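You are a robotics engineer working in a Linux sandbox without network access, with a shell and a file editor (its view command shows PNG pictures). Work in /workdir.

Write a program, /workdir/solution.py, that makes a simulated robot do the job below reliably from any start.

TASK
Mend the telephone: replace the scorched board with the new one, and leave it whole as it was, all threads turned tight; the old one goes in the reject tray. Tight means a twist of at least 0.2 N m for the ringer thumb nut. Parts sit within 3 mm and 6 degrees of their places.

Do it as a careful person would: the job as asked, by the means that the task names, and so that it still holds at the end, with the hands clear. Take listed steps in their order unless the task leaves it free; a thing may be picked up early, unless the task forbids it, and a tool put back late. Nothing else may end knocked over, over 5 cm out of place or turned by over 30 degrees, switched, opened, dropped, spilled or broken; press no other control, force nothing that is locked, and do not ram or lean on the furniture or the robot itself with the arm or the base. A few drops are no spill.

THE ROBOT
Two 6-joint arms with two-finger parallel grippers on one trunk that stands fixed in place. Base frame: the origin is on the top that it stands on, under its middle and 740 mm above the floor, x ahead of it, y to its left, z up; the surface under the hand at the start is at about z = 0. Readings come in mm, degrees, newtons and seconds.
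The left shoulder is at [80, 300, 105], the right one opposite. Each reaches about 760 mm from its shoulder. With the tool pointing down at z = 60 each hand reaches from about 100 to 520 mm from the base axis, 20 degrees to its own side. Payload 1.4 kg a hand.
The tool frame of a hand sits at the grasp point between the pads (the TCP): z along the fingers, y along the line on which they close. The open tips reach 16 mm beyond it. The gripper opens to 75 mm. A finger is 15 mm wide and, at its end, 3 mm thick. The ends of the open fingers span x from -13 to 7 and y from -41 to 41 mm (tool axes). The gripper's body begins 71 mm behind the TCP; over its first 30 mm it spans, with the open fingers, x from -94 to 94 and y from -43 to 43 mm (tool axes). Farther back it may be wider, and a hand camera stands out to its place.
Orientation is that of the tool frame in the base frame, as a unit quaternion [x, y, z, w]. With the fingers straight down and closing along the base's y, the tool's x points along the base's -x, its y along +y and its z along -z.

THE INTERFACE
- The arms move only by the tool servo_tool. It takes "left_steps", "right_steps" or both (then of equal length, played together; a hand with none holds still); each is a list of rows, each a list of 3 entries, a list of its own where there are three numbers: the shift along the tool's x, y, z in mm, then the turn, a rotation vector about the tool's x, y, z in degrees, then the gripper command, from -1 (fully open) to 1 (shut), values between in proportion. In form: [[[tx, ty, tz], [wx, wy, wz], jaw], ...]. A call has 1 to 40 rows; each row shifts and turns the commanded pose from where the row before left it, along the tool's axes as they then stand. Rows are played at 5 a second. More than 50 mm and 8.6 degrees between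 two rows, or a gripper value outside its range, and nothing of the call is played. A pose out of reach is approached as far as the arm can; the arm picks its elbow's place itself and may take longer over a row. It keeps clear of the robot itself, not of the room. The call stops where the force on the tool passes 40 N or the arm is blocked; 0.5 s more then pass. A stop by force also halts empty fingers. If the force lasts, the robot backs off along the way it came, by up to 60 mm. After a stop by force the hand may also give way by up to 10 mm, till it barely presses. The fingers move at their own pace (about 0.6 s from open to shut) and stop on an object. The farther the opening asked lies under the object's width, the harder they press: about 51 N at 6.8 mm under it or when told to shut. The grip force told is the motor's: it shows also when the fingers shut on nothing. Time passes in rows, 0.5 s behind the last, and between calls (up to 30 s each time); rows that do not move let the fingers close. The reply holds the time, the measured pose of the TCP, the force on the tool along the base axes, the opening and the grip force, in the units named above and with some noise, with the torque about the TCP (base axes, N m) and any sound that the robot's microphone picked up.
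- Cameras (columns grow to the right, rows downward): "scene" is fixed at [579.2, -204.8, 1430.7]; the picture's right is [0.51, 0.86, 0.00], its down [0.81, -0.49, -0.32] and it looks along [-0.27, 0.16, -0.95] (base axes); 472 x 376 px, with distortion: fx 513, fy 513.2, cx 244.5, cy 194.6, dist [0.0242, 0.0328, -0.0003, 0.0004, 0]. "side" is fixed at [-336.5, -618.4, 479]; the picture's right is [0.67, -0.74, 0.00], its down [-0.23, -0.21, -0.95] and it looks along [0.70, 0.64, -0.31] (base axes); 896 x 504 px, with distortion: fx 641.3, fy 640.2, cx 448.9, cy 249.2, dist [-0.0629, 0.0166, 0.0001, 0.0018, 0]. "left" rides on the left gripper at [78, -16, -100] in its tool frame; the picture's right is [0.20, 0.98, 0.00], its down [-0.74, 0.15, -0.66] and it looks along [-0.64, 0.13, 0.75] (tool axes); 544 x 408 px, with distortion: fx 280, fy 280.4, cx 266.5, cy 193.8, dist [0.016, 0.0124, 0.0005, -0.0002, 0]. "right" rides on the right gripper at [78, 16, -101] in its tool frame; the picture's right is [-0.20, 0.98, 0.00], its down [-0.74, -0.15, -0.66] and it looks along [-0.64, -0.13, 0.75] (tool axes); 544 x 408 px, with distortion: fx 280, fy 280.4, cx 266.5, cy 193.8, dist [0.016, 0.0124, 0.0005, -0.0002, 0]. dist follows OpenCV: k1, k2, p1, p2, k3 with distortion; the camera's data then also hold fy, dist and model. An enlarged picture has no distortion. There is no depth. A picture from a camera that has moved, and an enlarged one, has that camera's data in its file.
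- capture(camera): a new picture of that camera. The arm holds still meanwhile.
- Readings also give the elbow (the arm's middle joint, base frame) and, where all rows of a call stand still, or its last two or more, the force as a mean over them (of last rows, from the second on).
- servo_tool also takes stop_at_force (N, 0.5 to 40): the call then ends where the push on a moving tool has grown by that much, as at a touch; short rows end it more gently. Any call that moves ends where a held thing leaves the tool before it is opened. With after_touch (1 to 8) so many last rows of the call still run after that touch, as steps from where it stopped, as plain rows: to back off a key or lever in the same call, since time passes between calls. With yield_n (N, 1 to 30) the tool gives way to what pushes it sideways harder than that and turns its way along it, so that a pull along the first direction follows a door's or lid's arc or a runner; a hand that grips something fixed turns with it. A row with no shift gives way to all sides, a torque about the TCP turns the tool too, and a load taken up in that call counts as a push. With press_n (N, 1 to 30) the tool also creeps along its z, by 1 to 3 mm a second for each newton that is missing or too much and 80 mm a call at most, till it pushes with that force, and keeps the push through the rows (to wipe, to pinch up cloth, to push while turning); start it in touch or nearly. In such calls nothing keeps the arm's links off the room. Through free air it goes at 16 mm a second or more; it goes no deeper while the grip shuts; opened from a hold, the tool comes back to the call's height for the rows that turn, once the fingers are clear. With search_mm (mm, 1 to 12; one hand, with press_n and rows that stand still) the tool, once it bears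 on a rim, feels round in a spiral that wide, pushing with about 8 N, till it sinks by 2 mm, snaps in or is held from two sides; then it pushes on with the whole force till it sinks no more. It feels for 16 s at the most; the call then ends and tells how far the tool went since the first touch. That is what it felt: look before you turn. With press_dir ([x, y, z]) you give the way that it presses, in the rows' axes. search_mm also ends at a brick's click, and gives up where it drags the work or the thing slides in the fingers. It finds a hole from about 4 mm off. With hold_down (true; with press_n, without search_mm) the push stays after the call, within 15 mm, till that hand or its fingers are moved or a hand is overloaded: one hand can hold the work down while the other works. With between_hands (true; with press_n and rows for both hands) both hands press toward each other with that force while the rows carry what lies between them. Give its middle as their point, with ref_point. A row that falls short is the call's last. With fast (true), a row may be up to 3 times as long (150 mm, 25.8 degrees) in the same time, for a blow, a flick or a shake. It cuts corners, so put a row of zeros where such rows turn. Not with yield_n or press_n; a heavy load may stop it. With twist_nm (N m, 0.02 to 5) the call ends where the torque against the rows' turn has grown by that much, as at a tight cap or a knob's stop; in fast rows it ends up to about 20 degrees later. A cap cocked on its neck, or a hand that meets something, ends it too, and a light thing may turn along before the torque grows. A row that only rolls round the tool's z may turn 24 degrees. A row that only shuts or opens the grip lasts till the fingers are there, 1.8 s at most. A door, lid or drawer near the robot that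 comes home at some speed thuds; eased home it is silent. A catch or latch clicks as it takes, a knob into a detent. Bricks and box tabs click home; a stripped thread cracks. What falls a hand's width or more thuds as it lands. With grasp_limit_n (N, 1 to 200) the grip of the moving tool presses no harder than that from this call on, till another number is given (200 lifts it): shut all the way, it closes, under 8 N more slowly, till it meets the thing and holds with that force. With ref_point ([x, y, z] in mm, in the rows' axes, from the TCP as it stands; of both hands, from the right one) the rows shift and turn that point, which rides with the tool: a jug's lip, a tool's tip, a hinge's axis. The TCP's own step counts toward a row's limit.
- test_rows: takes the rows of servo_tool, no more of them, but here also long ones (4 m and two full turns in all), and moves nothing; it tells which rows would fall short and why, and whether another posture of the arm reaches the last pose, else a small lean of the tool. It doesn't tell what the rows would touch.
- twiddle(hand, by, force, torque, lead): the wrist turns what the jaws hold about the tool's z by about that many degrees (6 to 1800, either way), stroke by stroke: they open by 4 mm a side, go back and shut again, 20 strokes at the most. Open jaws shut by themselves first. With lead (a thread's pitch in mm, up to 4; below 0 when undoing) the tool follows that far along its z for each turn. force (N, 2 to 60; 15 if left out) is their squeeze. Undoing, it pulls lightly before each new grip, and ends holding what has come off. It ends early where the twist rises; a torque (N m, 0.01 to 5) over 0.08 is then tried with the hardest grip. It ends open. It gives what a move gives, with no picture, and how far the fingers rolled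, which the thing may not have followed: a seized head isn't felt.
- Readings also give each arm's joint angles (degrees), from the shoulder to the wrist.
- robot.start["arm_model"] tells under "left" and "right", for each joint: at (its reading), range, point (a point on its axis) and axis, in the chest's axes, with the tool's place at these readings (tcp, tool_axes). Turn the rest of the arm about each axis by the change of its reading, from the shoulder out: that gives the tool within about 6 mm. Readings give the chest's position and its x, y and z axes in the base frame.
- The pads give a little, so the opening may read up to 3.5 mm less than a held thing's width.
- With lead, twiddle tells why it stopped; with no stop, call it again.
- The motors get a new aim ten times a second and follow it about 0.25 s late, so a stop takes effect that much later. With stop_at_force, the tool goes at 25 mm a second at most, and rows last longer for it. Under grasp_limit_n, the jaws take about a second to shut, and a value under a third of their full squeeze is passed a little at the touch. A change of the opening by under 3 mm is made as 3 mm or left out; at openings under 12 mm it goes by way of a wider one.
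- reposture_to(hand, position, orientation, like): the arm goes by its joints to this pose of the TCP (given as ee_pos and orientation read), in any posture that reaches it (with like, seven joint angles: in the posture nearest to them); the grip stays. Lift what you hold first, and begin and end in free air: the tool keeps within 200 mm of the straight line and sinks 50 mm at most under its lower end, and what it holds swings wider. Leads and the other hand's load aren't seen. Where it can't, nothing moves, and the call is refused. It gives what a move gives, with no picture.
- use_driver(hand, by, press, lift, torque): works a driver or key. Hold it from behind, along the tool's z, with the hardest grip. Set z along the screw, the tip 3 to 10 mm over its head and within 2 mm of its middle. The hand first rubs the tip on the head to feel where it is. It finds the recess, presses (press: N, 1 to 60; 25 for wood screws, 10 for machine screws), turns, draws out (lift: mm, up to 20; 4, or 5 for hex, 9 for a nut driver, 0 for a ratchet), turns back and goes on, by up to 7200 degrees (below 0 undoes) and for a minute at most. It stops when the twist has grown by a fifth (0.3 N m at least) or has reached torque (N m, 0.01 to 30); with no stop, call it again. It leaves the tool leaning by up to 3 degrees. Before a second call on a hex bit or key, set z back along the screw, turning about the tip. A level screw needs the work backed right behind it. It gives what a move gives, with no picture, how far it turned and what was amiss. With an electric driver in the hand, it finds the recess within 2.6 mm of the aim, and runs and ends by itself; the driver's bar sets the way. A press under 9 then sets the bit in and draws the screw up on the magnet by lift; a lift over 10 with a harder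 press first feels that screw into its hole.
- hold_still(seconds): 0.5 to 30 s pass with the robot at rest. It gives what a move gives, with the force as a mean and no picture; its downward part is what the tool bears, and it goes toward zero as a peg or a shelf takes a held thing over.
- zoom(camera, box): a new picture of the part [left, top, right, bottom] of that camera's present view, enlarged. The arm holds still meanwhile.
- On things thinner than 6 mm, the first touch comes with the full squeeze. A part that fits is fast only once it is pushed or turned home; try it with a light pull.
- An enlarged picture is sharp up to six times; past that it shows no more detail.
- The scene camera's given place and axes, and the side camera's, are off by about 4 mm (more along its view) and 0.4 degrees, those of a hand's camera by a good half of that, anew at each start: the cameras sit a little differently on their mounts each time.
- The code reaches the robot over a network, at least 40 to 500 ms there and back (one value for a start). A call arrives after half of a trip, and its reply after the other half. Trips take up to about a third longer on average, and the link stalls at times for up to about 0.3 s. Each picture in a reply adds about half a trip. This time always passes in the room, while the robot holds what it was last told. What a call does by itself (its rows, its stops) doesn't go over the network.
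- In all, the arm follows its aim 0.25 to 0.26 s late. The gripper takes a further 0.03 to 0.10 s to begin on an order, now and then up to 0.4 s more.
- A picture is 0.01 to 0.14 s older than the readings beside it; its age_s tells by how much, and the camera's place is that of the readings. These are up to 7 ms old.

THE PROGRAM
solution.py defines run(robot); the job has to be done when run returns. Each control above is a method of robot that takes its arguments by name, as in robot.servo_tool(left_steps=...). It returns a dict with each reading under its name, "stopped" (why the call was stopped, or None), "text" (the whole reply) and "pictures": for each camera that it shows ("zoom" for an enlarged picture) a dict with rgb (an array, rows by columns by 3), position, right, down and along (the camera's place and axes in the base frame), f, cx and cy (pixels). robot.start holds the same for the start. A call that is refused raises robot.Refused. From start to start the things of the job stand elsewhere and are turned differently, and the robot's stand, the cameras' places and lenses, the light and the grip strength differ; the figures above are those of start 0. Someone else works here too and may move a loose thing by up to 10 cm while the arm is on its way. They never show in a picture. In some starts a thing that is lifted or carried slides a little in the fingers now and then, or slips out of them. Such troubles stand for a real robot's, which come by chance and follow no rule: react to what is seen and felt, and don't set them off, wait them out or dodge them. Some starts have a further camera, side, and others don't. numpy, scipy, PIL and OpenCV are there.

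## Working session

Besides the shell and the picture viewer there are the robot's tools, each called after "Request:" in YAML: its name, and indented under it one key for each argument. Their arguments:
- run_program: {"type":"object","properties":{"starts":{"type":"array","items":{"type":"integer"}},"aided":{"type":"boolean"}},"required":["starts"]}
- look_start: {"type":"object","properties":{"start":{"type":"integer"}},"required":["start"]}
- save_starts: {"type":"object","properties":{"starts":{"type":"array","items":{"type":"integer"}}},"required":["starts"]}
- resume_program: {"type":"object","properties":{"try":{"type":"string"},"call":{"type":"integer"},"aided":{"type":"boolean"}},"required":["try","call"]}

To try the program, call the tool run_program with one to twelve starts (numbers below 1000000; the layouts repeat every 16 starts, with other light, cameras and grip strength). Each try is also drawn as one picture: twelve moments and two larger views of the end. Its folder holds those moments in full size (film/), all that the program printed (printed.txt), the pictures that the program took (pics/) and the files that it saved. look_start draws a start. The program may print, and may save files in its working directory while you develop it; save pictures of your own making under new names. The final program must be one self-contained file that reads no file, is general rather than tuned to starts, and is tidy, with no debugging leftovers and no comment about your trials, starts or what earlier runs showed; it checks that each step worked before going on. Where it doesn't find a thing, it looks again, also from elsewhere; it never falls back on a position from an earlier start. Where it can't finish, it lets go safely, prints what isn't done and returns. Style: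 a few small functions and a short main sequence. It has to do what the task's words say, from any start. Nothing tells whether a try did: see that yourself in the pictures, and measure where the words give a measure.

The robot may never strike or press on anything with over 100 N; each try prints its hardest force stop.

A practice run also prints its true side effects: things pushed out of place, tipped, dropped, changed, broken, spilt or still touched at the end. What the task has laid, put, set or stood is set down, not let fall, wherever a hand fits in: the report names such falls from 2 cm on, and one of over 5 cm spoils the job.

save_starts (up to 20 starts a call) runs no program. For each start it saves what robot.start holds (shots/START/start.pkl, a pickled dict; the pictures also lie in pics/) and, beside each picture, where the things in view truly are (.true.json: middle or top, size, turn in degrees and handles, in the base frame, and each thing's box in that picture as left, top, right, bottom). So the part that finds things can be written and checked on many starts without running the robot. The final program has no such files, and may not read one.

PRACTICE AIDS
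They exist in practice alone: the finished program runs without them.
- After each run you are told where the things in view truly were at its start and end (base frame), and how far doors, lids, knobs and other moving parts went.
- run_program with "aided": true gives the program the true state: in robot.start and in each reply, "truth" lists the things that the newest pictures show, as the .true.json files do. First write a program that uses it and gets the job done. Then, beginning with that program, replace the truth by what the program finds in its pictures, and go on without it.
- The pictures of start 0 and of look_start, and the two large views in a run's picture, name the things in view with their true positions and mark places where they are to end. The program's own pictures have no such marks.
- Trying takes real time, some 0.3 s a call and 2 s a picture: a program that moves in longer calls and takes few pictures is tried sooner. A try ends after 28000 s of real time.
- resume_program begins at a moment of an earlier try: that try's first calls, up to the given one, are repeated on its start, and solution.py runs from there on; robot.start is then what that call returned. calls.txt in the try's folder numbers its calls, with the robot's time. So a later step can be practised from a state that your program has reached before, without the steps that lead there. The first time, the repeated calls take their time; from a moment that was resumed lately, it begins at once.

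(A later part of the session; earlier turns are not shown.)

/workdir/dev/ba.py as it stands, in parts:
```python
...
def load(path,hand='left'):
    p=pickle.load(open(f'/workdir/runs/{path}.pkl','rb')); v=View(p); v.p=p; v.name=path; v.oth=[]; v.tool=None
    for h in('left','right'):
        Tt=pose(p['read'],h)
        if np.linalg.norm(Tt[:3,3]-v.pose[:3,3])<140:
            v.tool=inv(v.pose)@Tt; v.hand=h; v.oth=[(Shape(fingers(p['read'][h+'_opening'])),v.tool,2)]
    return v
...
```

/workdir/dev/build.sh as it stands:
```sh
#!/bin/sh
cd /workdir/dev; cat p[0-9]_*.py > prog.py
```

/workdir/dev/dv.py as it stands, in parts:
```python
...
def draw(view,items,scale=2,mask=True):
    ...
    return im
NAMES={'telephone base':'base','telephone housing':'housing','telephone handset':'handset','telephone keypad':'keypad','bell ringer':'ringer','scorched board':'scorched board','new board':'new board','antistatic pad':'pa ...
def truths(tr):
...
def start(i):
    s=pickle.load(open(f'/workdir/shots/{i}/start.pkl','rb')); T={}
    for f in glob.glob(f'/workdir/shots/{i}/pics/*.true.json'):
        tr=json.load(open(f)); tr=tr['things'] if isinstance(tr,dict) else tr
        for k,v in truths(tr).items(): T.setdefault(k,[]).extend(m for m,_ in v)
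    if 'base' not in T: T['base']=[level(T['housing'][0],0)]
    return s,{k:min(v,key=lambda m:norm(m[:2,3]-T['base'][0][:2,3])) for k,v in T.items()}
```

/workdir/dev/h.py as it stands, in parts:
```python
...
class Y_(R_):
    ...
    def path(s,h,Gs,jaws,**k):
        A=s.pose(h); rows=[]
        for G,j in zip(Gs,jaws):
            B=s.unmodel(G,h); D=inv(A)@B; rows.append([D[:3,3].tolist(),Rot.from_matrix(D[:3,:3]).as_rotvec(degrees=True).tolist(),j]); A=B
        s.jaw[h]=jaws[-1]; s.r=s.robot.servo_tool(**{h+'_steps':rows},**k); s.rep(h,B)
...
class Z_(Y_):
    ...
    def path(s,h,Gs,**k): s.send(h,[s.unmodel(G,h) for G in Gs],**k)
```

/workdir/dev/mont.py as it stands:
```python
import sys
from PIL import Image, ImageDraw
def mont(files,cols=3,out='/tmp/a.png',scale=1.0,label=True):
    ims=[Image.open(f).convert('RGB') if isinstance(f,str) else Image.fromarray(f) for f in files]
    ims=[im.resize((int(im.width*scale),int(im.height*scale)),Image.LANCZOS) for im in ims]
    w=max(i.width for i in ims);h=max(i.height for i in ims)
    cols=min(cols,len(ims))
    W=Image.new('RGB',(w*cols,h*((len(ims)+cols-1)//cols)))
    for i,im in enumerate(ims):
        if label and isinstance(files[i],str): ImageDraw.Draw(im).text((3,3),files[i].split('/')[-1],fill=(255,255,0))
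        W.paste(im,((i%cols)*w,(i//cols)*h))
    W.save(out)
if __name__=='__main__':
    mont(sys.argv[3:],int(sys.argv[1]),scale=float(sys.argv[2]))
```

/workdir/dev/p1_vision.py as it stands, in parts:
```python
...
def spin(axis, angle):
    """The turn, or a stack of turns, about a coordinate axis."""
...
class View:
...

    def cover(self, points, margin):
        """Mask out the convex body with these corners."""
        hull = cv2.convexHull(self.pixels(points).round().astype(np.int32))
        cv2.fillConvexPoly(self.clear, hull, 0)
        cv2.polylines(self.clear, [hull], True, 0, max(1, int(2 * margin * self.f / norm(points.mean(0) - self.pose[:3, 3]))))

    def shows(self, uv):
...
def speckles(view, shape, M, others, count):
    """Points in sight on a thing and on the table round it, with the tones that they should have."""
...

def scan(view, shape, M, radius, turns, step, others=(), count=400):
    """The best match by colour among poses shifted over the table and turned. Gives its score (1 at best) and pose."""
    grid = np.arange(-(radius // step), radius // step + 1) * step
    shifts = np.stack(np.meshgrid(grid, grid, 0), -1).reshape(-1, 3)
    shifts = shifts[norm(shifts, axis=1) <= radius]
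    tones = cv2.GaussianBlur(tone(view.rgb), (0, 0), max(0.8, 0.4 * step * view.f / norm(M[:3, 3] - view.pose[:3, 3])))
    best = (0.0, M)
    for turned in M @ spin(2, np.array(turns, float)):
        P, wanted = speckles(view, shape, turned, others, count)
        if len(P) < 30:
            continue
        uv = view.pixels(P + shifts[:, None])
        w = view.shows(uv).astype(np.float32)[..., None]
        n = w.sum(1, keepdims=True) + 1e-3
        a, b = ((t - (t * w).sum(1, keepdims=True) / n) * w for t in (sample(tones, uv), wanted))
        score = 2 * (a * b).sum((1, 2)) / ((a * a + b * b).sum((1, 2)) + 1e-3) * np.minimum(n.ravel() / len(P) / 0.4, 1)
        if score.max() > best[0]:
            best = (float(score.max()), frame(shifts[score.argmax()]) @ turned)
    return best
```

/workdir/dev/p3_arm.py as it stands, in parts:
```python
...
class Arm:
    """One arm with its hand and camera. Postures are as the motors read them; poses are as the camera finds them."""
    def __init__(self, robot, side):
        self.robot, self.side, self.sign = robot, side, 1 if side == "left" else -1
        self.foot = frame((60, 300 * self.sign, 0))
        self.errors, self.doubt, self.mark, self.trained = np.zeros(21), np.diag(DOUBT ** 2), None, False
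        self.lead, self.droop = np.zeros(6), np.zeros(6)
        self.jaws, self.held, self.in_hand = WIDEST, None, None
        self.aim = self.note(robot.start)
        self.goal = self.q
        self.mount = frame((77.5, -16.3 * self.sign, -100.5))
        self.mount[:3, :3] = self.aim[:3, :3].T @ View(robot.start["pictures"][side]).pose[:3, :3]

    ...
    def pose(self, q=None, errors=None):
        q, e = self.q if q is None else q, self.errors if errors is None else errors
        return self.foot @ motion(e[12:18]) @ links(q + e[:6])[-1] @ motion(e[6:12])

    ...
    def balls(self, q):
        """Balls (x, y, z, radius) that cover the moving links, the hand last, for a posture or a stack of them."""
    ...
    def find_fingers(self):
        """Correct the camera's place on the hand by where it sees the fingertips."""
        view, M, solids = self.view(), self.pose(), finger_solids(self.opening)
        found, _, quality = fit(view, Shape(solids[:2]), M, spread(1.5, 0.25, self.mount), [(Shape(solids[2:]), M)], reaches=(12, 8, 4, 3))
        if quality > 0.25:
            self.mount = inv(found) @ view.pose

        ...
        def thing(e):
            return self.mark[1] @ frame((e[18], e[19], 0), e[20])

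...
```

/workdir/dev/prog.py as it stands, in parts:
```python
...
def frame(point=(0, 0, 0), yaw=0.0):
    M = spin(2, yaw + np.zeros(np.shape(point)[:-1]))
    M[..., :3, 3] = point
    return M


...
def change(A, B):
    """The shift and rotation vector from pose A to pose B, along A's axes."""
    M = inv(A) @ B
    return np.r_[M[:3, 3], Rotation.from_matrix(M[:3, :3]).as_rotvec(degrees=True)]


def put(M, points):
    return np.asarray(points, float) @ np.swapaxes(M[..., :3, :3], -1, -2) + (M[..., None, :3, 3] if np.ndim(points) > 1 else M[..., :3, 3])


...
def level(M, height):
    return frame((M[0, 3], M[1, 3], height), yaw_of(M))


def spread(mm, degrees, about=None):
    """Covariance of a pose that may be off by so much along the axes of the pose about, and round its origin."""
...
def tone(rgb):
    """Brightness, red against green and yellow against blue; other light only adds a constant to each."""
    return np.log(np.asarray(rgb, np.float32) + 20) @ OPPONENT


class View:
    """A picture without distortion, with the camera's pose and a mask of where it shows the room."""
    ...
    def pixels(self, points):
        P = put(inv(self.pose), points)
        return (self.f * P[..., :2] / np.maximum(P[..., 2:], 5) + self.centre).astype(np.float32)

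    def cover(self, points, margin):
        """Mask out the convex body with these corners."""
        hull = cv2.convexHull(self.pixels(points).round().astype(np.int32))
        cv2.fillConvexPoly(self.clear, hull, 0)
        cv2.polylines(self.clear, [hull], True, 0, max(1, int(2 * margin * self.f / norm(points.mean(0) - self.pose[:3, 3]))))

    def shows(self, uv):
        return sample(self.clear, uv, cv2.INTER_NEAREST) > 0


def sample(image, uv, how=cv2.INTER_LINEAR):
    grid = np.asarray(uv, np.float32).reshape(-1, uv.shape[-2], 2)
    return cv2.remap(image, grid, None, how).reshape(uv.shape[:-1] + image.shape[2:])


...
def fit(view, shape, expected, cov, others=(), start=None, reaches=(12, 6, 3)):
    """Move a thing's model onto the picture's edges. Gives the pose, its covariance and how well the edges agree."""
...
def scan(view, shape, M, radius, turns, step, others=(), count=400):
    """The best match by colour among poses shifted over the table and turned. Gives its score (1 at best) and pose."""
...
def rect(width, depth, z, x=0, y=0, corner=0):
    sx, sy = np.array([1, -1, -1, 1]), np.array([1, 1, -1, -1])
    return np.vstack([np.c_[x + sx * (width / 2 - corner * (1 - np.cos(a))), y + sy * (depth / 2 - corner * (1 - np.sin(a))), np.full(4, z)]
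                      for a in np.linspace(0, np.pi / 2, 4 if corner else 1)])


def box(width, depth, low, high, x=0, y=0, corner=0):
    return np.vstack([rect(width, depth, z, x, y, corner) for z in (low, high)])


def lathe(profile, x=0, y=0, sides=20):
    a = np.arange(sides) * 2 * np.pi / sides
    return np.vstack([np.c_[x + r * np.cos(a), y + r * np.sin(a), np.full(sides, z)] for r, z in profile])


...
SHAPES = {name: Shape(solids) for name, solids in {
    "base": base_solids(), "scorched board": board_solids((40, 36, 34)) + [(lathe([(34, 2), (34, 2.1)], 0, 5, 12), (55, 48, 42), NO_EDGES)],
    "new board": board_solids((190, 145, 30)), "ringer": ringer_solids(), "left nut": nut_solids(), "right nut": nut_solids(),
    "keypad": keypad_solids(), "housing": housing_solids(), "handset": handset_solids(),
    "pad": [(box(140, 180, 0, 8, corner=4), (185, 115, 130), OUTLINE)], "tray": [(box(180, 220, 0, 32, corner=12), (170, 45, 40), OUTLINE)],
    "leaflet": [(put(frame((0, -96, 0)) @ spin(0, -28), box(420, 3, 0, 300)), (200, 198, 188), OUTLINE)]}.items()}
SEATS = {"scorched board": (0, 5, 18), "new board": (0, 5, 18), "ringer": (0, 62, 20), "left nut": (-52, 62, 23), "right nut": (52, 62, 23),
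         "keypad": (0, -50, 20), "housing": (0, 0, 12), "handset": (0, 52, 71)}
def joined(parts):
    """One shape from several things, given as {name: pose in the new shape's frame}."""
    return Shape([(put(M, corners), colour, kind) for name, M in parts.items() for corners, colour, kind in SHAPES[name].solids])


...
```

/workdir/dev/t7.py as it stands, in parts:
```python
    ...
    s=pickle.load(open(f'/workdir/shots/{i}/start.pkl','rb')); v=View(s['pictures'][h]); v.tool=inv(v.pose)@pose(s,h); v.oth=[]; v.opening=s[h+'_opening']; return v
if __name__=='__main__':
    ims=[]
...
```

```bash
cd /workdir/dev; sed -i 's/spread(1.5, 0.25, self.mount), \[(Shape(solids\[2:\]), M)\], reaches=(12, 8, 4, 3))/spread(2.5, 0.25, self.mount), [(Shape(solids[2:]), M)], reaches=(18, 12, 8, 4, 3))/; s/frame((77.5, -16.3 \* self.sign, -100.5))/frame((77, -16.3 * self.sign, -100.5))/' p3_arm.py
cat > p4_bench.py <<'E'
# ---------------------------------------------------------------- what is where

CELL = 10
GRID = np.stack(np.meshgrid(np.arange(-300, 900, CELL), np.arange(-1100, 1200, CELL), 0, indexing="ij"), -1)[:, :, 0].astype(float)
ALL_ROUND = np.arange(0, 360, 12)
HOME = np.array([0, -10, 100, 80, 0, 0])


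class Bench:
    """The things' poses, what each rests on, and where the table is bare."""

    def __init__(self, robot):
        self.robot, self.arms = robot, [Arm(robot, side) for side in ("left", "right")]
        self.poses, self.under = {}, {}
        self.table, self.walls = None, None
        for arm in self.arms:
            arm.home = HOME + (arm.q[0], 0, 0, 0, 0, 0)

    def lay(self, name, M, under=None):
        self.poses[name], self.under[name] = M, under or name

    def group(self, name):
        """The things that lie in one pile with this one, as poses in the lowest one's frame."""
        root = self.under[name]
        return {n: inv(self.poses[root]) @ M for n, M in self.poses.items() if self.under[n] == root}

    def shift(self, root, M):
        for name, offset in self.group(root).items():
            self.poses[name] = M @ offset

    def shapes(self, but=()):
        return [(SHAPES[name], M) for name, M in self.poses.items() if name not in but]

    def overview(self):
        """A new picture of the scene camera, with the robot and what it holds masked out."""
        view = View(self.robot.capture(camera="scene")["pictures"]["scene"])
        view.cover(np.vstack([lathe([(55, 0), (55, 60)]), lathe([(30, 600)], -110)]), 5)
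        for arm in self.arms:
            view.cover(put(arm.foot, lathe([(50, 0), (55, 150)])), 5)
            view.cover(put(arm.foot, box(80, 200, 0, 3)), 5)
            for *centre, radius in arm.balls(arm.q):
                view.cover(centre + lathe([(1, 0)], sides=4), radius + 14)
            if arm.held:
                view.cover(put(arm.pose() @ arm.in_hand, SHAPES[arm.held].points), 15)
        return view

    def search(self, view, parts, around, radius, but=()):
        """Look for a pile of things in a picture, turned any way. Gives the score and the lowest one's pose."""
        shape, others = joined(parts), self.shapes(but)
        step = min(20, 0.3 * (shape.high - shape.low)[:2].min())
        M = scan(view, shape, frame((*around[:2], 0)), radius, ALL_ROUND, step, others, 300)[1]
        score, M = scan(view, shape, M, 1.5 * step, np.arange(-12, 13, 3), step / 5, others, 800)
        return score, fit(view, shape, M, spread((8, 8, 0.1), (0.01, 0.01, 4)), others, reaches=(6, 3))[0]

    def bare(self, view):
        """Which cells of the grid the picture shows to be bare table."""
        uv = view.pixels(GRID)
        shown, tones = view.shows(uv), sample(cv2.GaussianBlur(tone(view.rgb), (0, 0), 0.6), uv)
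        bluish = shown & (norm(GRID[..., :2] - self.poses["base"][:2, 3], axis=2) < 260)
        usual = np.median(tones[bluish & (tones[..., 2] < np.median(tones[bluish][:, 2]))], axis=0)
        return shown & (norm((tones - usual) * (0.25, 1, 1), axis=2) < 0.12)

    def cells(self, name, margin):
        """The cells of the grid under and round a thing."""
        P = put(inv(self.poses[name]), GRID)[..., :2]
        return ((P > SHAPES[name].low[:2] - margin) & (P < SHAPES[name].high[:2] + margin)).all(2)


def survey(bench):
    """Draw the arms back, look round them, and find the things, the bare table and the walls."""
    reach = np.vstack([arm.balls(arm.q) for arm in bench.arms])
    view = bench.overview()
    for swing in (0, 35):
        for arm in bench.arms:
            arm.follow([arm.home - (swing * arm.sign, 0, 0, 0, 0, 0)] if swing else [arm.q - (0, 12, 0, 0, 0, 0), arm.home])
        later = bench.overview()
        view.rgb, view.clear = np.where(later.clear[..., None], later.rgb, view.rgb), view.clear | later.clear
    for arm in bench.arms:
        arm.follow([arm.home])
    map_bench(bench, view, reach)


def map_bench(bench, view, reach):
    piles = [{"base": np.eye(4), **{name: frame(SEAT) for name, SEAT in SEATS.items() if name != "new board"}},
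             {"pad": np.eye(4), "new board": frame((0, 0, 8))}, {"tray": np.eye(4)}, {"leaflet": np.eye(4)}]
    for pile in piles:
        root = next(iter(pile))
        around, radius = (bench.poses["base"][:3, 3], 450) if root == "leaflet" else ((250, 150), 850)
        score, M = bench.search(view, pile, around, radius)
        print(root, round(score, 2), end=" ")
        for name, offset in pile.items():
            bench.lay(name, level(M, 0) @ offset, root)
    bare = cv2.morphologyEx(bench.bare(view).astype(np.uint8), cv2.MORPH_OPEN, np.ones((3, 3)))
    bench.table = (bare > 0) | np.any([bench.cells(name, 25) for name in ("base", "pad", "tray")], axis=0)
    bench.walls = np.maximum(GRID[bare > 0].max(0)[:2], (reach[:, :2] + reach[:, 3:]).max(0))


E
./build.sh; cat > /tmp/m.py <<'E'
import sys; sys.path.insert(0,'/workdir/dev')
from dv import *
class Fake:
    def __init__(s,i): s.start,s.T=start(i); s.d=pickle.load(open(glob.glob(f'/workdir/runs/01[78]_start{i}/survey.pkl')[0],'rb')); s.k=-1
    def capture(s,camera): s.k+=1; return {'pictures':{'scene':s.d['scene'][s.k][0]}}
def bench_of(i):
    r=Fake(i); b=Bench(r)
    for a in b.arms:
        def follow(path,*x,a=a,**k): a.q=a.goal=np.array(path[-1],float)
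        a.follow=follow
    keep=prog.map_bench
    def mb(bench,view,reach): b.view=view; keep(bench,view,reach)
    prog.map_bench=mb; survey(b); prog.map_bench=keep
    for a in b.arms: del a.follow
    return b,r.T
if __name__=='__main__':
  ims=[];maps=[]
  for i in range(16):
    t=time.time(); b,T=bench_of(i)
    print('\n',i,round(time.time()-t,1),*[(n,change(T[n],b.poses[n])[[0,1,5]].round().tolist()) for n in ('base','new board','tray','leaflet') if n in T],b.walls,T['tray'][:2,3]+(385,870))
    ims.append(draw(b.view,b.shapes(),1)); maps.append((b.table[::-1,::-1,None]*np.array([255,255,255])).astype(np.uint8).repeat(2,0).repeat(2,1))
    b.robot=None
    for a in b.arms: a.robot=None
    pickle.dump((b,T),open(f'/workdir/dev/bench{i}.pkl','wb'))
  mont(ims,4); mont(maps,4,out='/tmp/b.png')
E
cp /tmp/m.py ts.py; python3 ts.py
```

```text
base 0.84 pad 0.73 tray 0.81 leaflet 0.56 
 0 20.4 ('base', [11.0, 2.0, 0.0]) ('new board', [13.0, 1.0, 179.0]) ('tray', [11.0, 3.0, -180.0]) ('leaflet', [24.0, -15.0, 174.0]) [730. 610.] [730. 620.]
base 0.75 pad 0.74 tray 0.82 leaflet 0.53 
 1 27.8 ('base', [6.0, 5.0, -1.0]) ('new board', [1.0, 11.0, 179.0]) ('tray', [2.0, 7.0, 180.0]) ('leaflet', [-136.0, 131.0, -83.0]) [680. 420.] [680. 420.]
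base 0.73 pad 0.68 tray 0.82 leaflet 0.69 
 2 27.2 ('base', [-297.0, -301.0, 69.0]) ('new board', [-2.0, 0.0, 179.0]) ('tray', [4.0, 1.0, 180.0]) ('leaflet', [-221.0, -848.0, 125.0]) [730. 630.] [730. 620.]
base 0.64 pad 0.77 tray 0.83 leaflet 0.7 
 3 28.6 ('base', [148.0, -489.0, 81.0]) ('new board', [-9.0, 11.0, -0.0]) ('tray', [7.0, 14.0, -180.0]) ('leaflet', [259.0, -713.0, -180.0]) [750. 430.] [730. 420.]
base 0.54 pad 0.73 tray 0.83 leaflet 0.41 
 4 28.3 ('base', [66.0, -865.0, 33.0]) ('new board', [-6.0, 2.0, 179.0]) ('tray', [-4.0, 1.0, -0.0]) ('leaflet', [-516.0, -818.0, -58.0]) [730. 930.] [730. 920.]
base 0.61 pad 0.77 tray 0.87 leaflet 0.61 
 5 29.6 ('base', [-30.0, -500.0, 45.0]) ('new board', [-6.0, 12.0, -0.0]) ('tray', [-0.0, 9.0, 180.0]) ('leaflet', [-568.0, -795.0, 177.0]) [ 740. 1140.] [ 730. 1120.]
base 0.77 pad 0.77 tray 0.8 leaflet 0.52 
 6 26.6 ('base', [4.0, 0.0, -0.0]) ('new board', [2.0, 4.0, -1.0]) ('tray', [1.0, 2.0, 180.0]) ('leaflet', [68.0, -349.0, 97.0]) [730. 420.] [730. 420.]
base 0.63 pad 0.66 tray 0.86 leaflet 0.6 
 7 26.6 ('base', [-62.0, -576.0, 33.0]) ('new board', [3.0, 1.0, 0.0]) ('tray', [-1.0, 0.0, -180.0]) ('leaflet', [302.0, -679.0, 179.0]) [ 630. 1020.] [ 630. 1020.]
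base 0.73 pad 0.72 tray 0.82 leaflet 0.62 
 8 27.8 ('base', [249.0, -677.0, 61.0]) ('new board', [-1.0, 3.0, 178.0]) ('tray', [-6.0, 1.0, 180.0]) ('leaflet', [488.0, -761.0, -56.0]) [670. 670.] [680. 670.]
base 0.79 pad 0.74 tray 0.81 leaflet 0.33 
 9 15.9 ('base', [-2.0, -7.0, 0.0]) ('new board', [1.0, -8.0, -1.0]) ('tray', [4.0, -5.0, -0.0]) ('leaflet', [-73.0, -739.0, -148.0]) [720. 520.] [730. 520.]
base 0.82 pad 0.74 tray 0.8 leaflet 0.52 
 10 20.2 ('base', [-6.0, -2.0, 0.0]) ('new board', [-7.0, -3.0, 179.0]) ('tray', [-8.0, -1.0, -180.0]) ('leaflet', [-9.0, -18.0, 172.0]) [720. 430.] [730. 420.]
base 0.84 pad 0.79 tray 0.83 leaflet 0.46 
 11 17.6 ('base', [4.0, 1.0, -0.0]) ('new board', [7.0, 2.0, -1.0]) ('tray', [0.0, 1.0, 180.0]) ('leaflet', [49.0, 78.0, 121.0]) [720. 610.] [730. 620.]
base 0.61 pad 0.71 tray 0.56 leaflet 0.74 
 12 24.7 ('base', [-209.0, -393.0, -130.0]) ('new board', [-26.0, 20.0, 88.0]) ('tray', [20.0, 17.0, 89.0]) ('leaflet', [445.0, -790.0, -84.0]) [730. 420.] [730. 420.]
base 0.85 pad 0.74 tray 0.81 leaflet 0.42 
 13 26.5 ('base', [-3.0, 3.0, 0.0]) ('new board', [-0.0, 4.0, 179.0]) ('tray', [-5.0, 5.0, 180.0]) ('leaflet', [45.0, 86.0, 118.0]) [730. 420.] [730. 420.]
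base 0.74 pad 0.81 tray 0.84 leaflet 0.4 
 14 28.2 ('base', [-2.0, 13.0, 1.0]) ('new board', [5.0, 11.0, -0.0]) ('tray', [2.0, 10.0, 180.0]) ('leaflet', [-148.0, 58.0, -73.0]) [690. 470.] [680. 470.]
base 0.41 pad 0.71 tray 0.22 leaflet 0.86 
 15 27.7 ('base', [-236.0, -353.0, 129.0]) ('new board', [-1.0, 7.0, -180.0]) ('tray', [-668.0, 253.0, 45.0]) ('leaflet', [46.0, -837.0, 95.0]) [720. 720.] [730. 720.]
```

View /tmp/a.png

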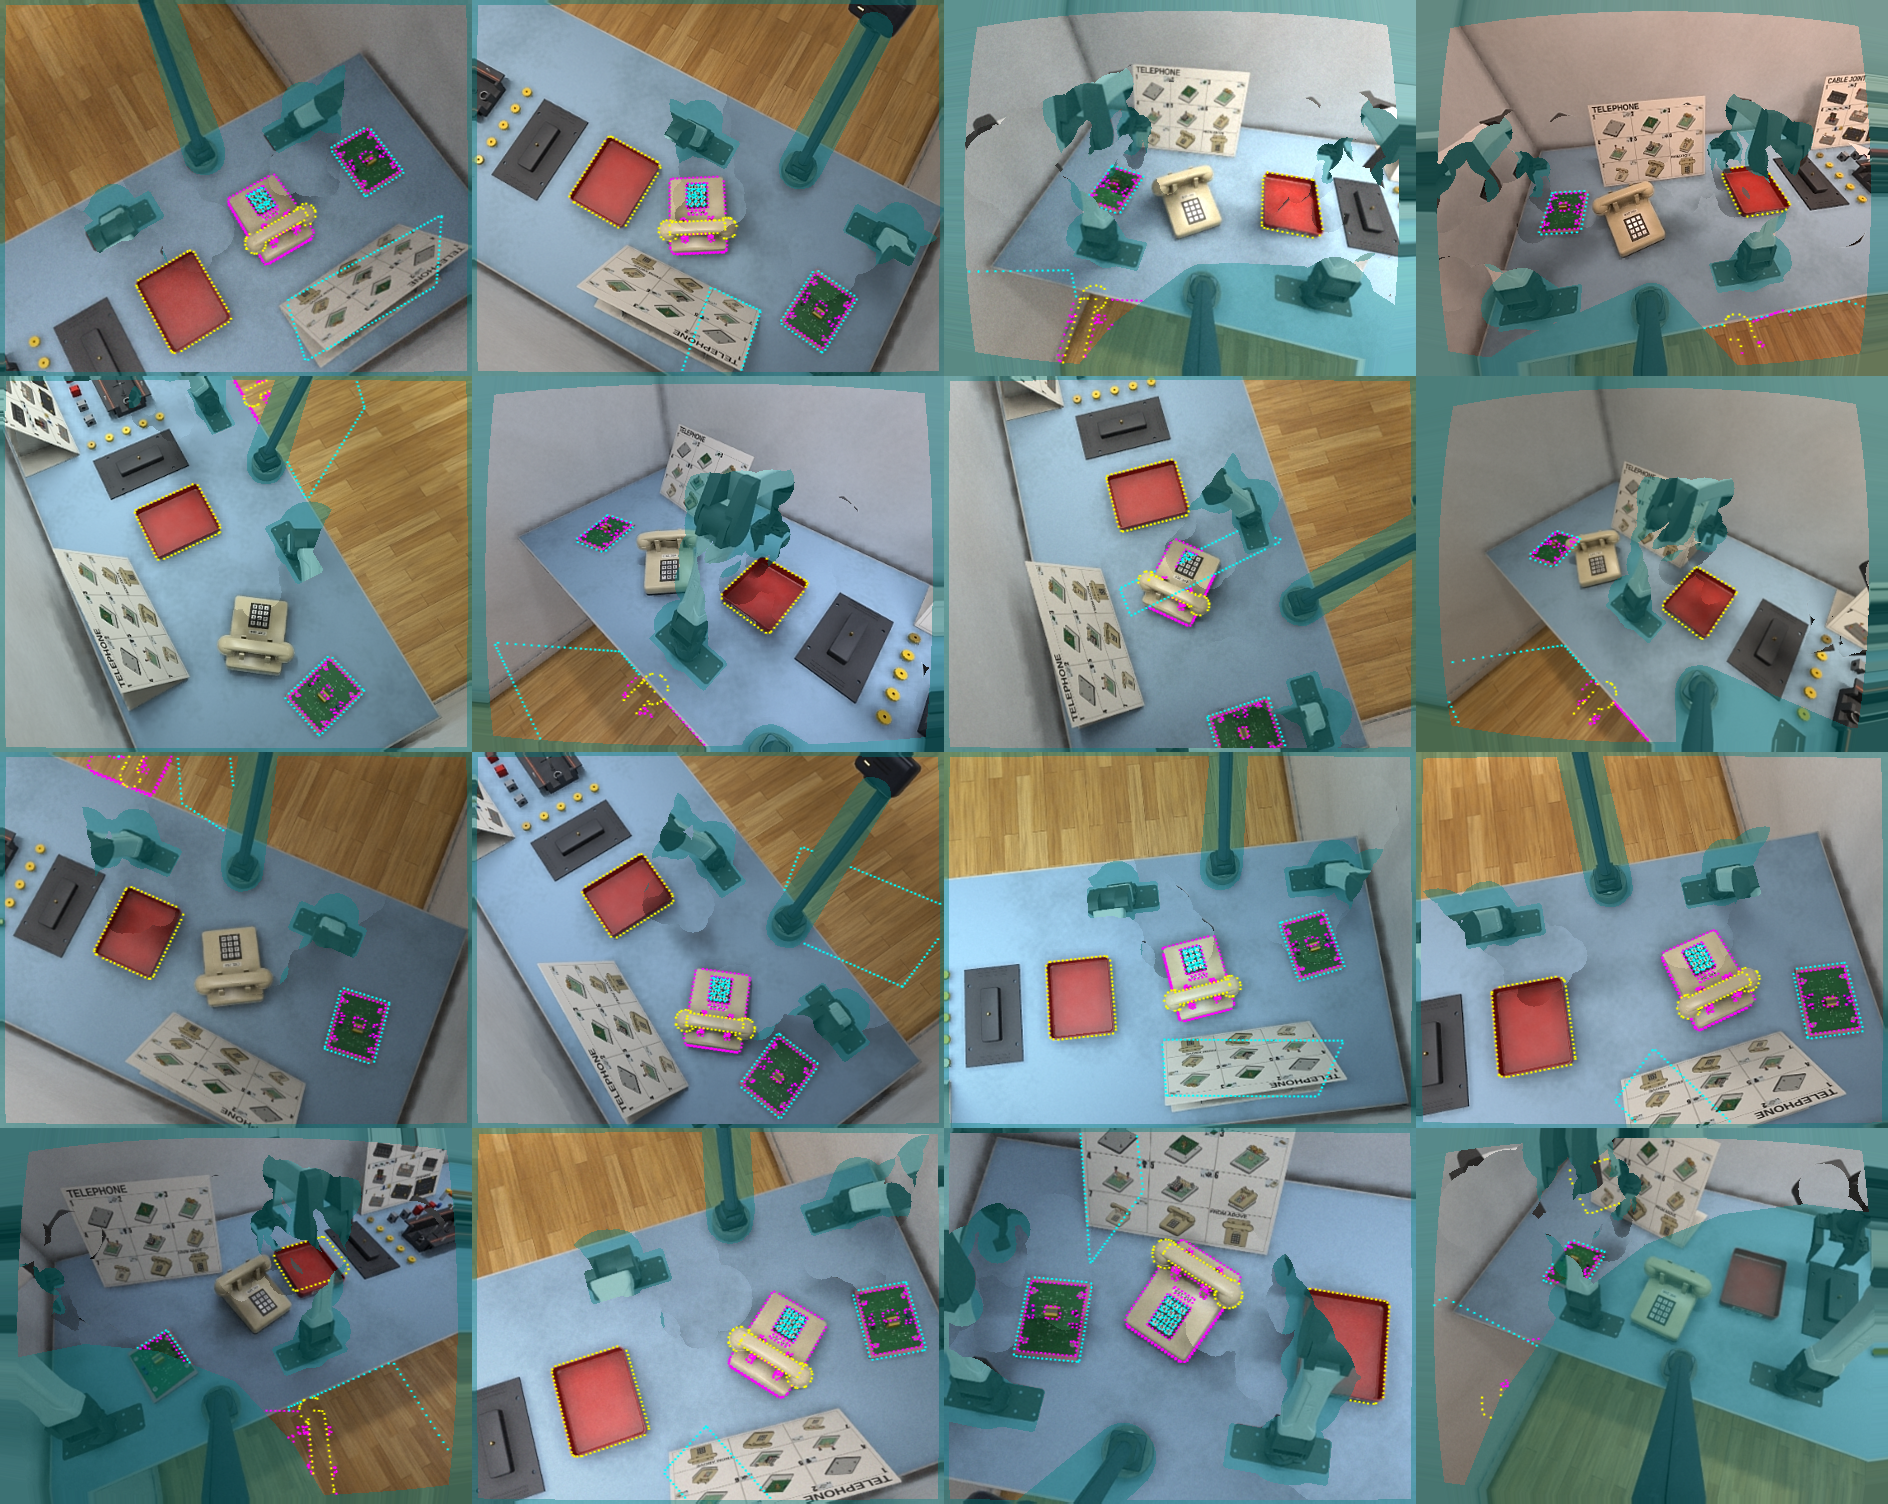

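View /tmp/b.png

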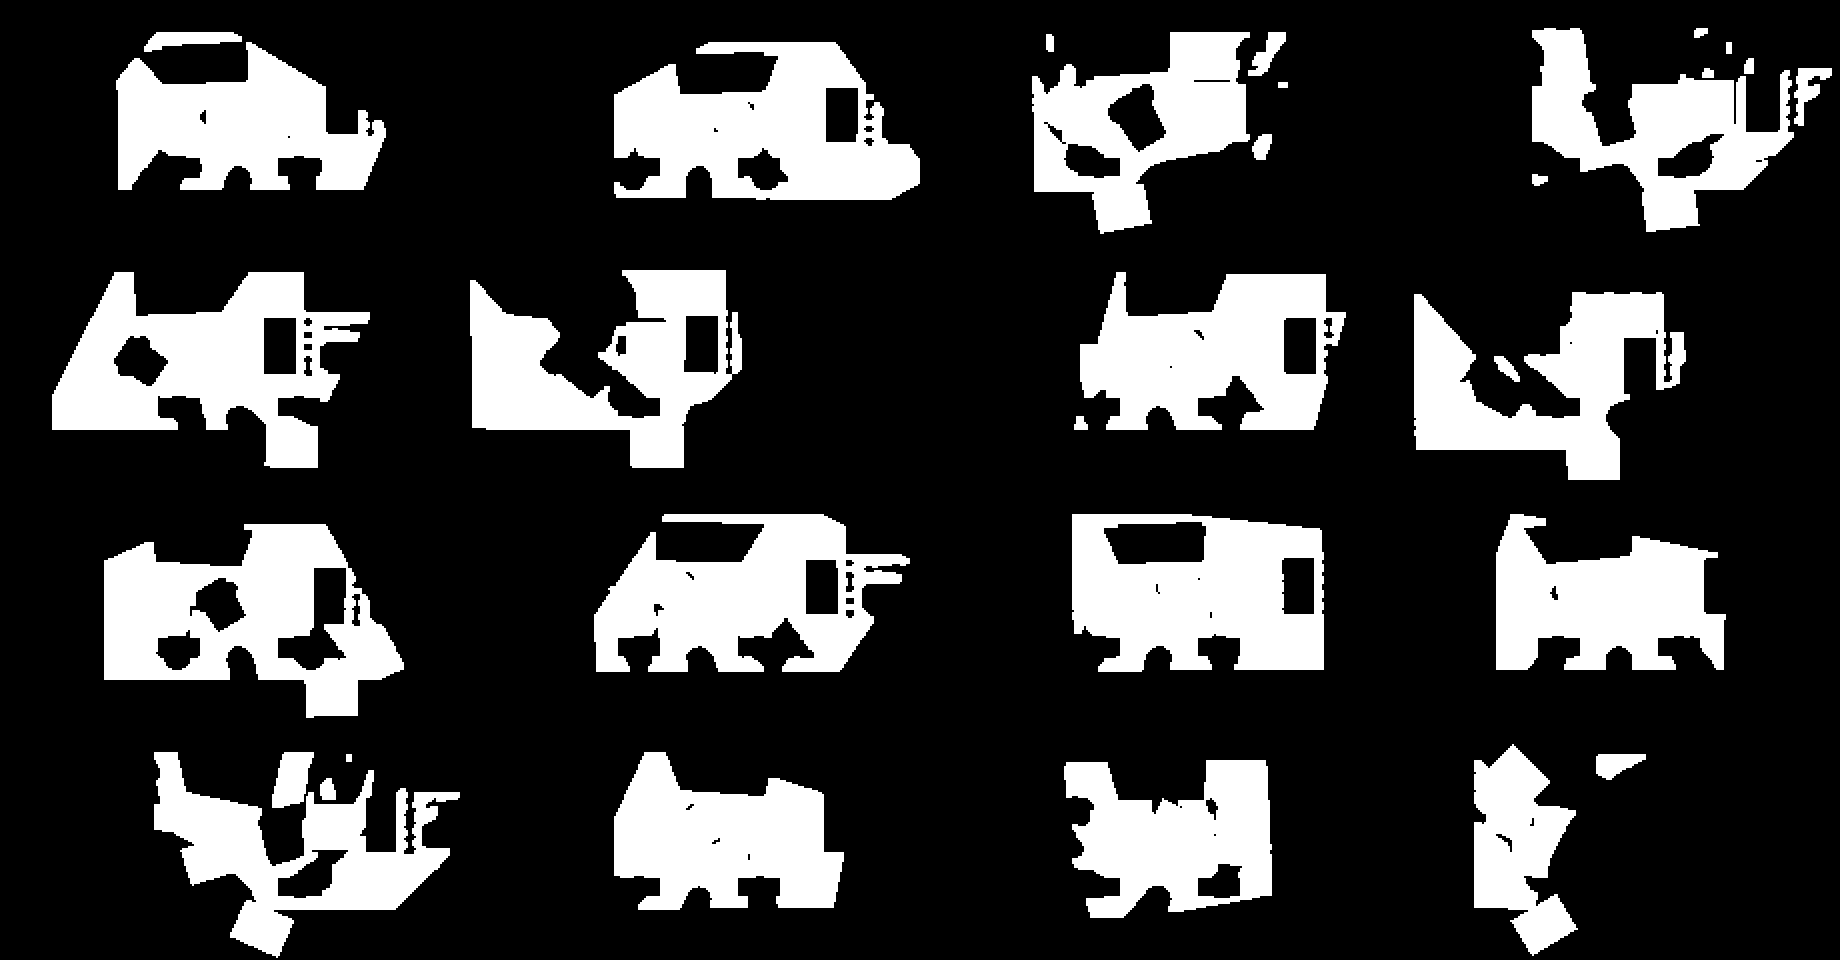

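```bash
cd /workdir/dev; python3 - <<'E'
s=open('p1_vision.py').read()
i=s.index('def scan(')
s=s[:i]+'''def scan(view, shape, M, radius, turns, step, others=(), count=400):
    """The best match by colour among poses shifted over the table and turned. Gives its score (1 at best) and pose."""
    grid = np.arange(-(radius // step), radius // step + 1) * step
    shifts = np.stack(np.meshgrid(grid, grid, 0), -1).reshape(-1, 3)
    shifts = shifts[norm(shifts, axis=1) <= radius]
    lens = np.array([[view.f, 0, view.centre[0]], [0, view.f, view.centre[1]], [0, 0, 1]]) @ view.pose[:3, :3].T
    tones = cv2.GaussianBlur(tone(view.rgb), (0, 0), max(0.8, 0.4 * step * view.f / norm(M[:3, 3] - view.pose[:3, 3])))
    layers = np.dstack([tones, (tones ** 2).sum(2), np.ones_like(view.clear)]) * view.clear[..., None]
    best = (0.0, M)
    for turned in M @ spin(2, np.array(turns, float)):
        P, wanted = speckles(view, shape, turned, others, count)
        if len(P) < 30:
            continue
        u, v, depth = np.float32(lens @ shifts.T)[:, :, None] + np.float32(lens @ (P - view.pose[:3, 3]).T)[:, None]
        depth = np.maximum(depth, 5)
        seen = cv2.remap(layers, u / depth, v / depth, cv2.INTER_NEAREST)
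        sums = np.c_[wanted, (wanted ** 2).sum(1), np.ones(len(P), np.float32)].T @ seen
        n, mean_seen, mean_wanted = sums[:, 4, 4] + 1e-3, sums[:, 4, :3], sums[:, :3, 4]
        common = np.trace(sums[:, :3, :3], axis1=1, axis2=2) - (mean_seen * mean_wanted).sum(1) / n
        each = sums[:, 4, 3] + sums[:, 3, 4] - (mean_seen ** 2 + mean_wanted ** 2).sum(1) / n
        score = 2 * common / (each + 0.01) * np.minimum(n / len(P) / 0.4, 1)
        if score.max() > best[0]:
            best = (float(score.max()), frame(shifts[score.argmax()]) @ turned)
    return best


'''
open('p1_vision.py','w').write(s)
s=open('p4_bench.py').read()
s=s.replace("view.cover(np.vstack([lathe([(55, 0), (55, 60)]), lathe([(30, 600)], -110)]), 5)","view.cover(lathe([(55, 0), (55, 60)]), 5)")
s=s.replace('''    def search(self, view, parts, around, radius, but=()):
        """Look for a pile of things in a picture, turned any way. Gives the score and the lowest one's pose."""
        shape, others = joined(parts), self.shapes(but)
        step = min(20, 0.3 * (shape.high - shape.low)[:2].min())
        M = scan(view, shape, frame((*around[:2], 0)), radius, ALL_ROUND, step, others, 300)[1]
        score, M = scan(view, shape, M, 1.5 * step, np.arange(-12, 13, 3), step / 5, others, 800)
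''','''    def search(self, view, pile, around, radius, turns=ALL_ROUND):
        """Look for a pile of things in a picture. Gives the score and the lowest one's pose."""
        shape, others = joined(pile), self.shapes(pile)
        step = min(20, 0.3 * (shape.high - shape.low)[:2].min())
        M = scan(view, shape, around, radius, turns, step, others, 300)[1]
        M = scan(view, shape, M, 3 * step, turns - turns[len(turns) // 2], step / 2, others, 500)[1]
        score, M = scan(view, shape, M, step, np.arange(-9, 10, 3), step / 5, others, 800)
''')
s=s.replace('''        bluish = shown & (norm(GRID[..., :2] - self.poses["base"][:2, 3], axis=2) < 260)
        usual = np.median(tones[bluish & (tones[..., 2] < np.median(tones[bluish][:, 2]))], axis=0)
        return shown & (norm((tones - usual) * (0.25, 1, 1), axis=2) < 0.12)
''','''        near = tones[shown & (abs(GRID[..., :2] - (200, 0)) < (200, 500)).all(2)]
        usual = np.median(near[near[:, 2] < np.median(near[:, 2])], axis=0)
        bare = shown & (norm((tones - usual) * (0.25, 1, 1), axis=2) < 0.12)
        return cv2.morphologyEx(bare.astype(np.uint8), cv2.MORPH_OPEN, np.ones((3, 3))) > 0
''')
i=s.index('def map_bench')
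s=s[:i]+'''def map_bench(bench, view, reach):
    bare = bench.bare(view)
    low, high = GRID[bare].min(0), GRID[bare].max(0)
    bench.walls = np.maximum(high[:2], (reach[:, :2] + reach[:, 3:]).max(0))
    view.clear &= view.region(rect(*(high - low)[:2], 0, *(high + low)[:2] / 2), 0)
    piles = [{"base": np.eye(4), **{name: frame(seat) for name, seat in SEATS.items() if name != "new board"}},
             {"pad": np.eye(4), "new board": frame((0, 0, 8))}, {"tray": np.eye(4)}, {"leaflet": np.eye(4)}]
    for pile in piles:
        root = next(iter(pile))
        if root == "leaflet":
            score, M = bench.search(view, pile, frame(bench.poses["base"][:3, 3] + (280, 0, 0), -90), 350, np.arange(-30, 31, 6))
        else:
            score, M = bench.search(view, pile, frame((250, 150, 0)), 850)
        print(root, round(score, 2), end=" ")
        for name, offset in pile.items():
            bench.lay(name, level(M, 0) @ offset, root)
    bench.table = bare | np.any([bench.cells(name, 20) for name in ("base", "pad", "tray")], axis=0)


'''
open('p4_bench.py','w').write(s)
s=open('p1_vision.py').read()
s=s.replace('''    def cover(self, points, margin):
        """Mask out the convex body with these corners."""
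        hull = cv2.convexHull(self.pixels(points).round().astype(np.int32))
        cv2.fillConvexPoly(self.clear, hull, 0)
        cv2.polylines(self.clear, [hull], True, 0, max(1, int(2 * margin * self.f / norm(points.mean(0) - self.pose[:3, 3]))))
''','''    def region(self, points, margin):
        """The mask of the convex body with these corners."""
        hull, mask = cv2.convexHull(self.pixels(points).round().astype(np.int32)), np.zeros_like(self.clear)
        depth = max(put(inv(self.pose), points.mean(0))[2], 50)
        return cv2.polylines(cv2.fillConvexPoly(mask, hull, 1), [hull], True, 1, max(1, int(2 * margin * self.f / depth)))

    def cover(self, points, margin):
        self.clear &= 1 - self.region(points, margin)
''')
open('p1_vision.py','w').write(s)
E
./build.sh; python3 ts.py
```

```text
base 0.84 pad 0.79 tray 0.81 leaflet 0.63 
 0 3.3 ('base', [11.0, 2.0, 0.0]) ('new board', [13.0, 1.0, -1.0]) ('tray', [11.0, 3.0, 0.0]) ('leaflet', [17.0, 8.0, 1.0]) [730. 610.] [730. 620.]
base 0.74 pad 0.78 tray 0.82 leaflet 0.64 
 1 3.6 ('base', [6.0, 5.0, -0.0]) ('new board', [1.0, 10.0, -1.0]) ('tray', [2.0, 7.0, 180.0]) ('leaflet', [3.0, 18.0, -0.0]) [680. 420.] [680. 420.]
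base 0.65 pad 0.76 tray 0.83 leaflet 0.49 
 2 2.8 ('base', [2.0, 9.0, -0.0]) ('new board', [-2.0, 0.0, -1.0]) ('tray', [4.0, 1.0, -0.0]) ('leaflet', [25.0, 10.0, -20.0]) [740. 620.] [730. 620.]
base 0.72 pad 0.77 tray 0.82 leaflet 0.64 
 3 3.3 ('base', [0.0, 13.0, -0.0]) ('new board', [-10.0, 11.0, -0.0]) ('tray', [7.0, 25.0, -1.0]) ('leaflet', [-6.0, 7.0, 5.0]) [750. 430.] [730. 420.]
base 0.8 pad 0.77 tray 0.82 leaflet 0.6 
 4 4.1 ('base', [-2.0, 6.0, -1.0]) ('new board', [-6.0, 2.0, -1.0]) ('tray', [-4.0, 1.0, -0.0]) ('leaflet', [-851.0, -4.0, 2.0]) [730. 930.] [730. 920.]
base 0.79 pad 0.77 tray 0.87 leaflet 0.53 
 5 3.9 ('base', [3.0, 9.0, -0.0]) ('new board', [-6.0, 12.0, -0.0]) ('tray', [-0.0, 9.0, 180.0]) ('leaflet', [-800.0, -448.0, -34.0]) [ 740. 1140.] [ 730. 1120.]
base 0.77 pad 0.76 tray 0.8 leaflet 0.65 
 6 3.8 ('base', [4.0, 0.0, -0.0]) ('new board', [2.0, 4.0, -1.0]) ('tray', [1.0, 2.0, -0.0]) ('leaflet', [3.0, 5.0, -0.0]) [730. 420.] [730. 420.]
base 0.5 pad 0.66 tray 0.84 leaflet 0.39 
 7 3.9 ('base', [804.0, -521.0, 97.0]) ('new board', [4.0, 1.0, -1.0]) ('tray', [-2.0, 0.0, -0.0]) ('leaflet', [848.0, 102.0, 29.0]) [ 630. 1020.] [ 630. 1020.]
base 0.81 pad 0.77 tray 0.82 leaflet 0.71 
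 8 3.2 ('base', [-2.0, 2.0, -0.0]) ('new board', [-1.0, 3.0, -1.0]) ('tray', [-7.0, 1.0, 180.0]) ('leaflet', [-1.0, 6.0, 2.0]) [670. 670.] [680. 670.]
base 0.79 pad 0.74 tray 0.81 leaflet 0.66 
 9 3.4 ('base', [-2.0, -7.0, 0.0]) ('new board', [1.0, -8.0, -1.0]) ('tray', [4.0, -5.0, -0.0]) ('leaflet', [3.0, 3.0, 1.0]) [720. 520.] [730. 520.]
base 0.82 pad 0.8 tray 0.81 leaflet 0.67 
 10 3.7 ('base', [-6.0, -2.0, 0.0]) ('new board', [-7.0, -3.0, -1.0]) ('tray', [-8.0, -1.0, -180.0]) ('leaflet', [-7.0, 4.0, 1.0]) [720. 430.] [730. 420.]
base 0.85 pad 0.8 tray 0.83 leaflet 0.74 
 11 3.4 ('base', [4.0, 1.0, -0.0]) ('new board', [7.0, 2.0, -1.0]) ('tray', [0.0, 2.0, 0.0]) ('leaflet', [5.0, 2.0, -0.0]) [720. 610.] [730. 620.]
base 0.55 pad 0.77 tray 0.72 leaflet 0.44 
 12 3.5 ('base', [243.0, -22.0, 164.0]) ('new board', [-1.0, 2.0, -1.0]) ('tray', [10.0, 11.0, -177.0]) ('leaflet', [522.0, -137.0, 54.0]) [730. 420.] [730. 420.]
base 0.86 pad 0.8 tray 0.82 leaflet 0.77 
 13 3.3 ('base', [-3.0, 2.0, 0.0]) ('new board', [-0.0, 4.0, -1.0]) ('tray', [-5.0, 6.0, 0.0]) ('leaflet', [-0.0, 5.0, -0.0]) [730. 420.] [730. 420.]
base 0.74 pad 0.82 tray 0.85 leaflet 0.61 
 14 3.6 ('base', [-2.0, 13.0, 1.0]) ('new board', [5.0, 11.0, -1.0]) ('tray', [2.0, 10.0, 180.0]) ('leaflet', [-5.0, 49.0, 18.0]) [690. 470.] [680. 470.]
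base 0.74 pad 0.59 tray 0.84 leaflet 0.58 
 15 2.9 ('base', [-5.0, 12.0, 1.0]) ('new board', [-21.0, 21.0, -93.0]) ('tray', [-6.0, -4.0, -1.0]) ('leaflet', [59.0, 29.0, -19.0]) [720. 720.] [730. 720.]
```

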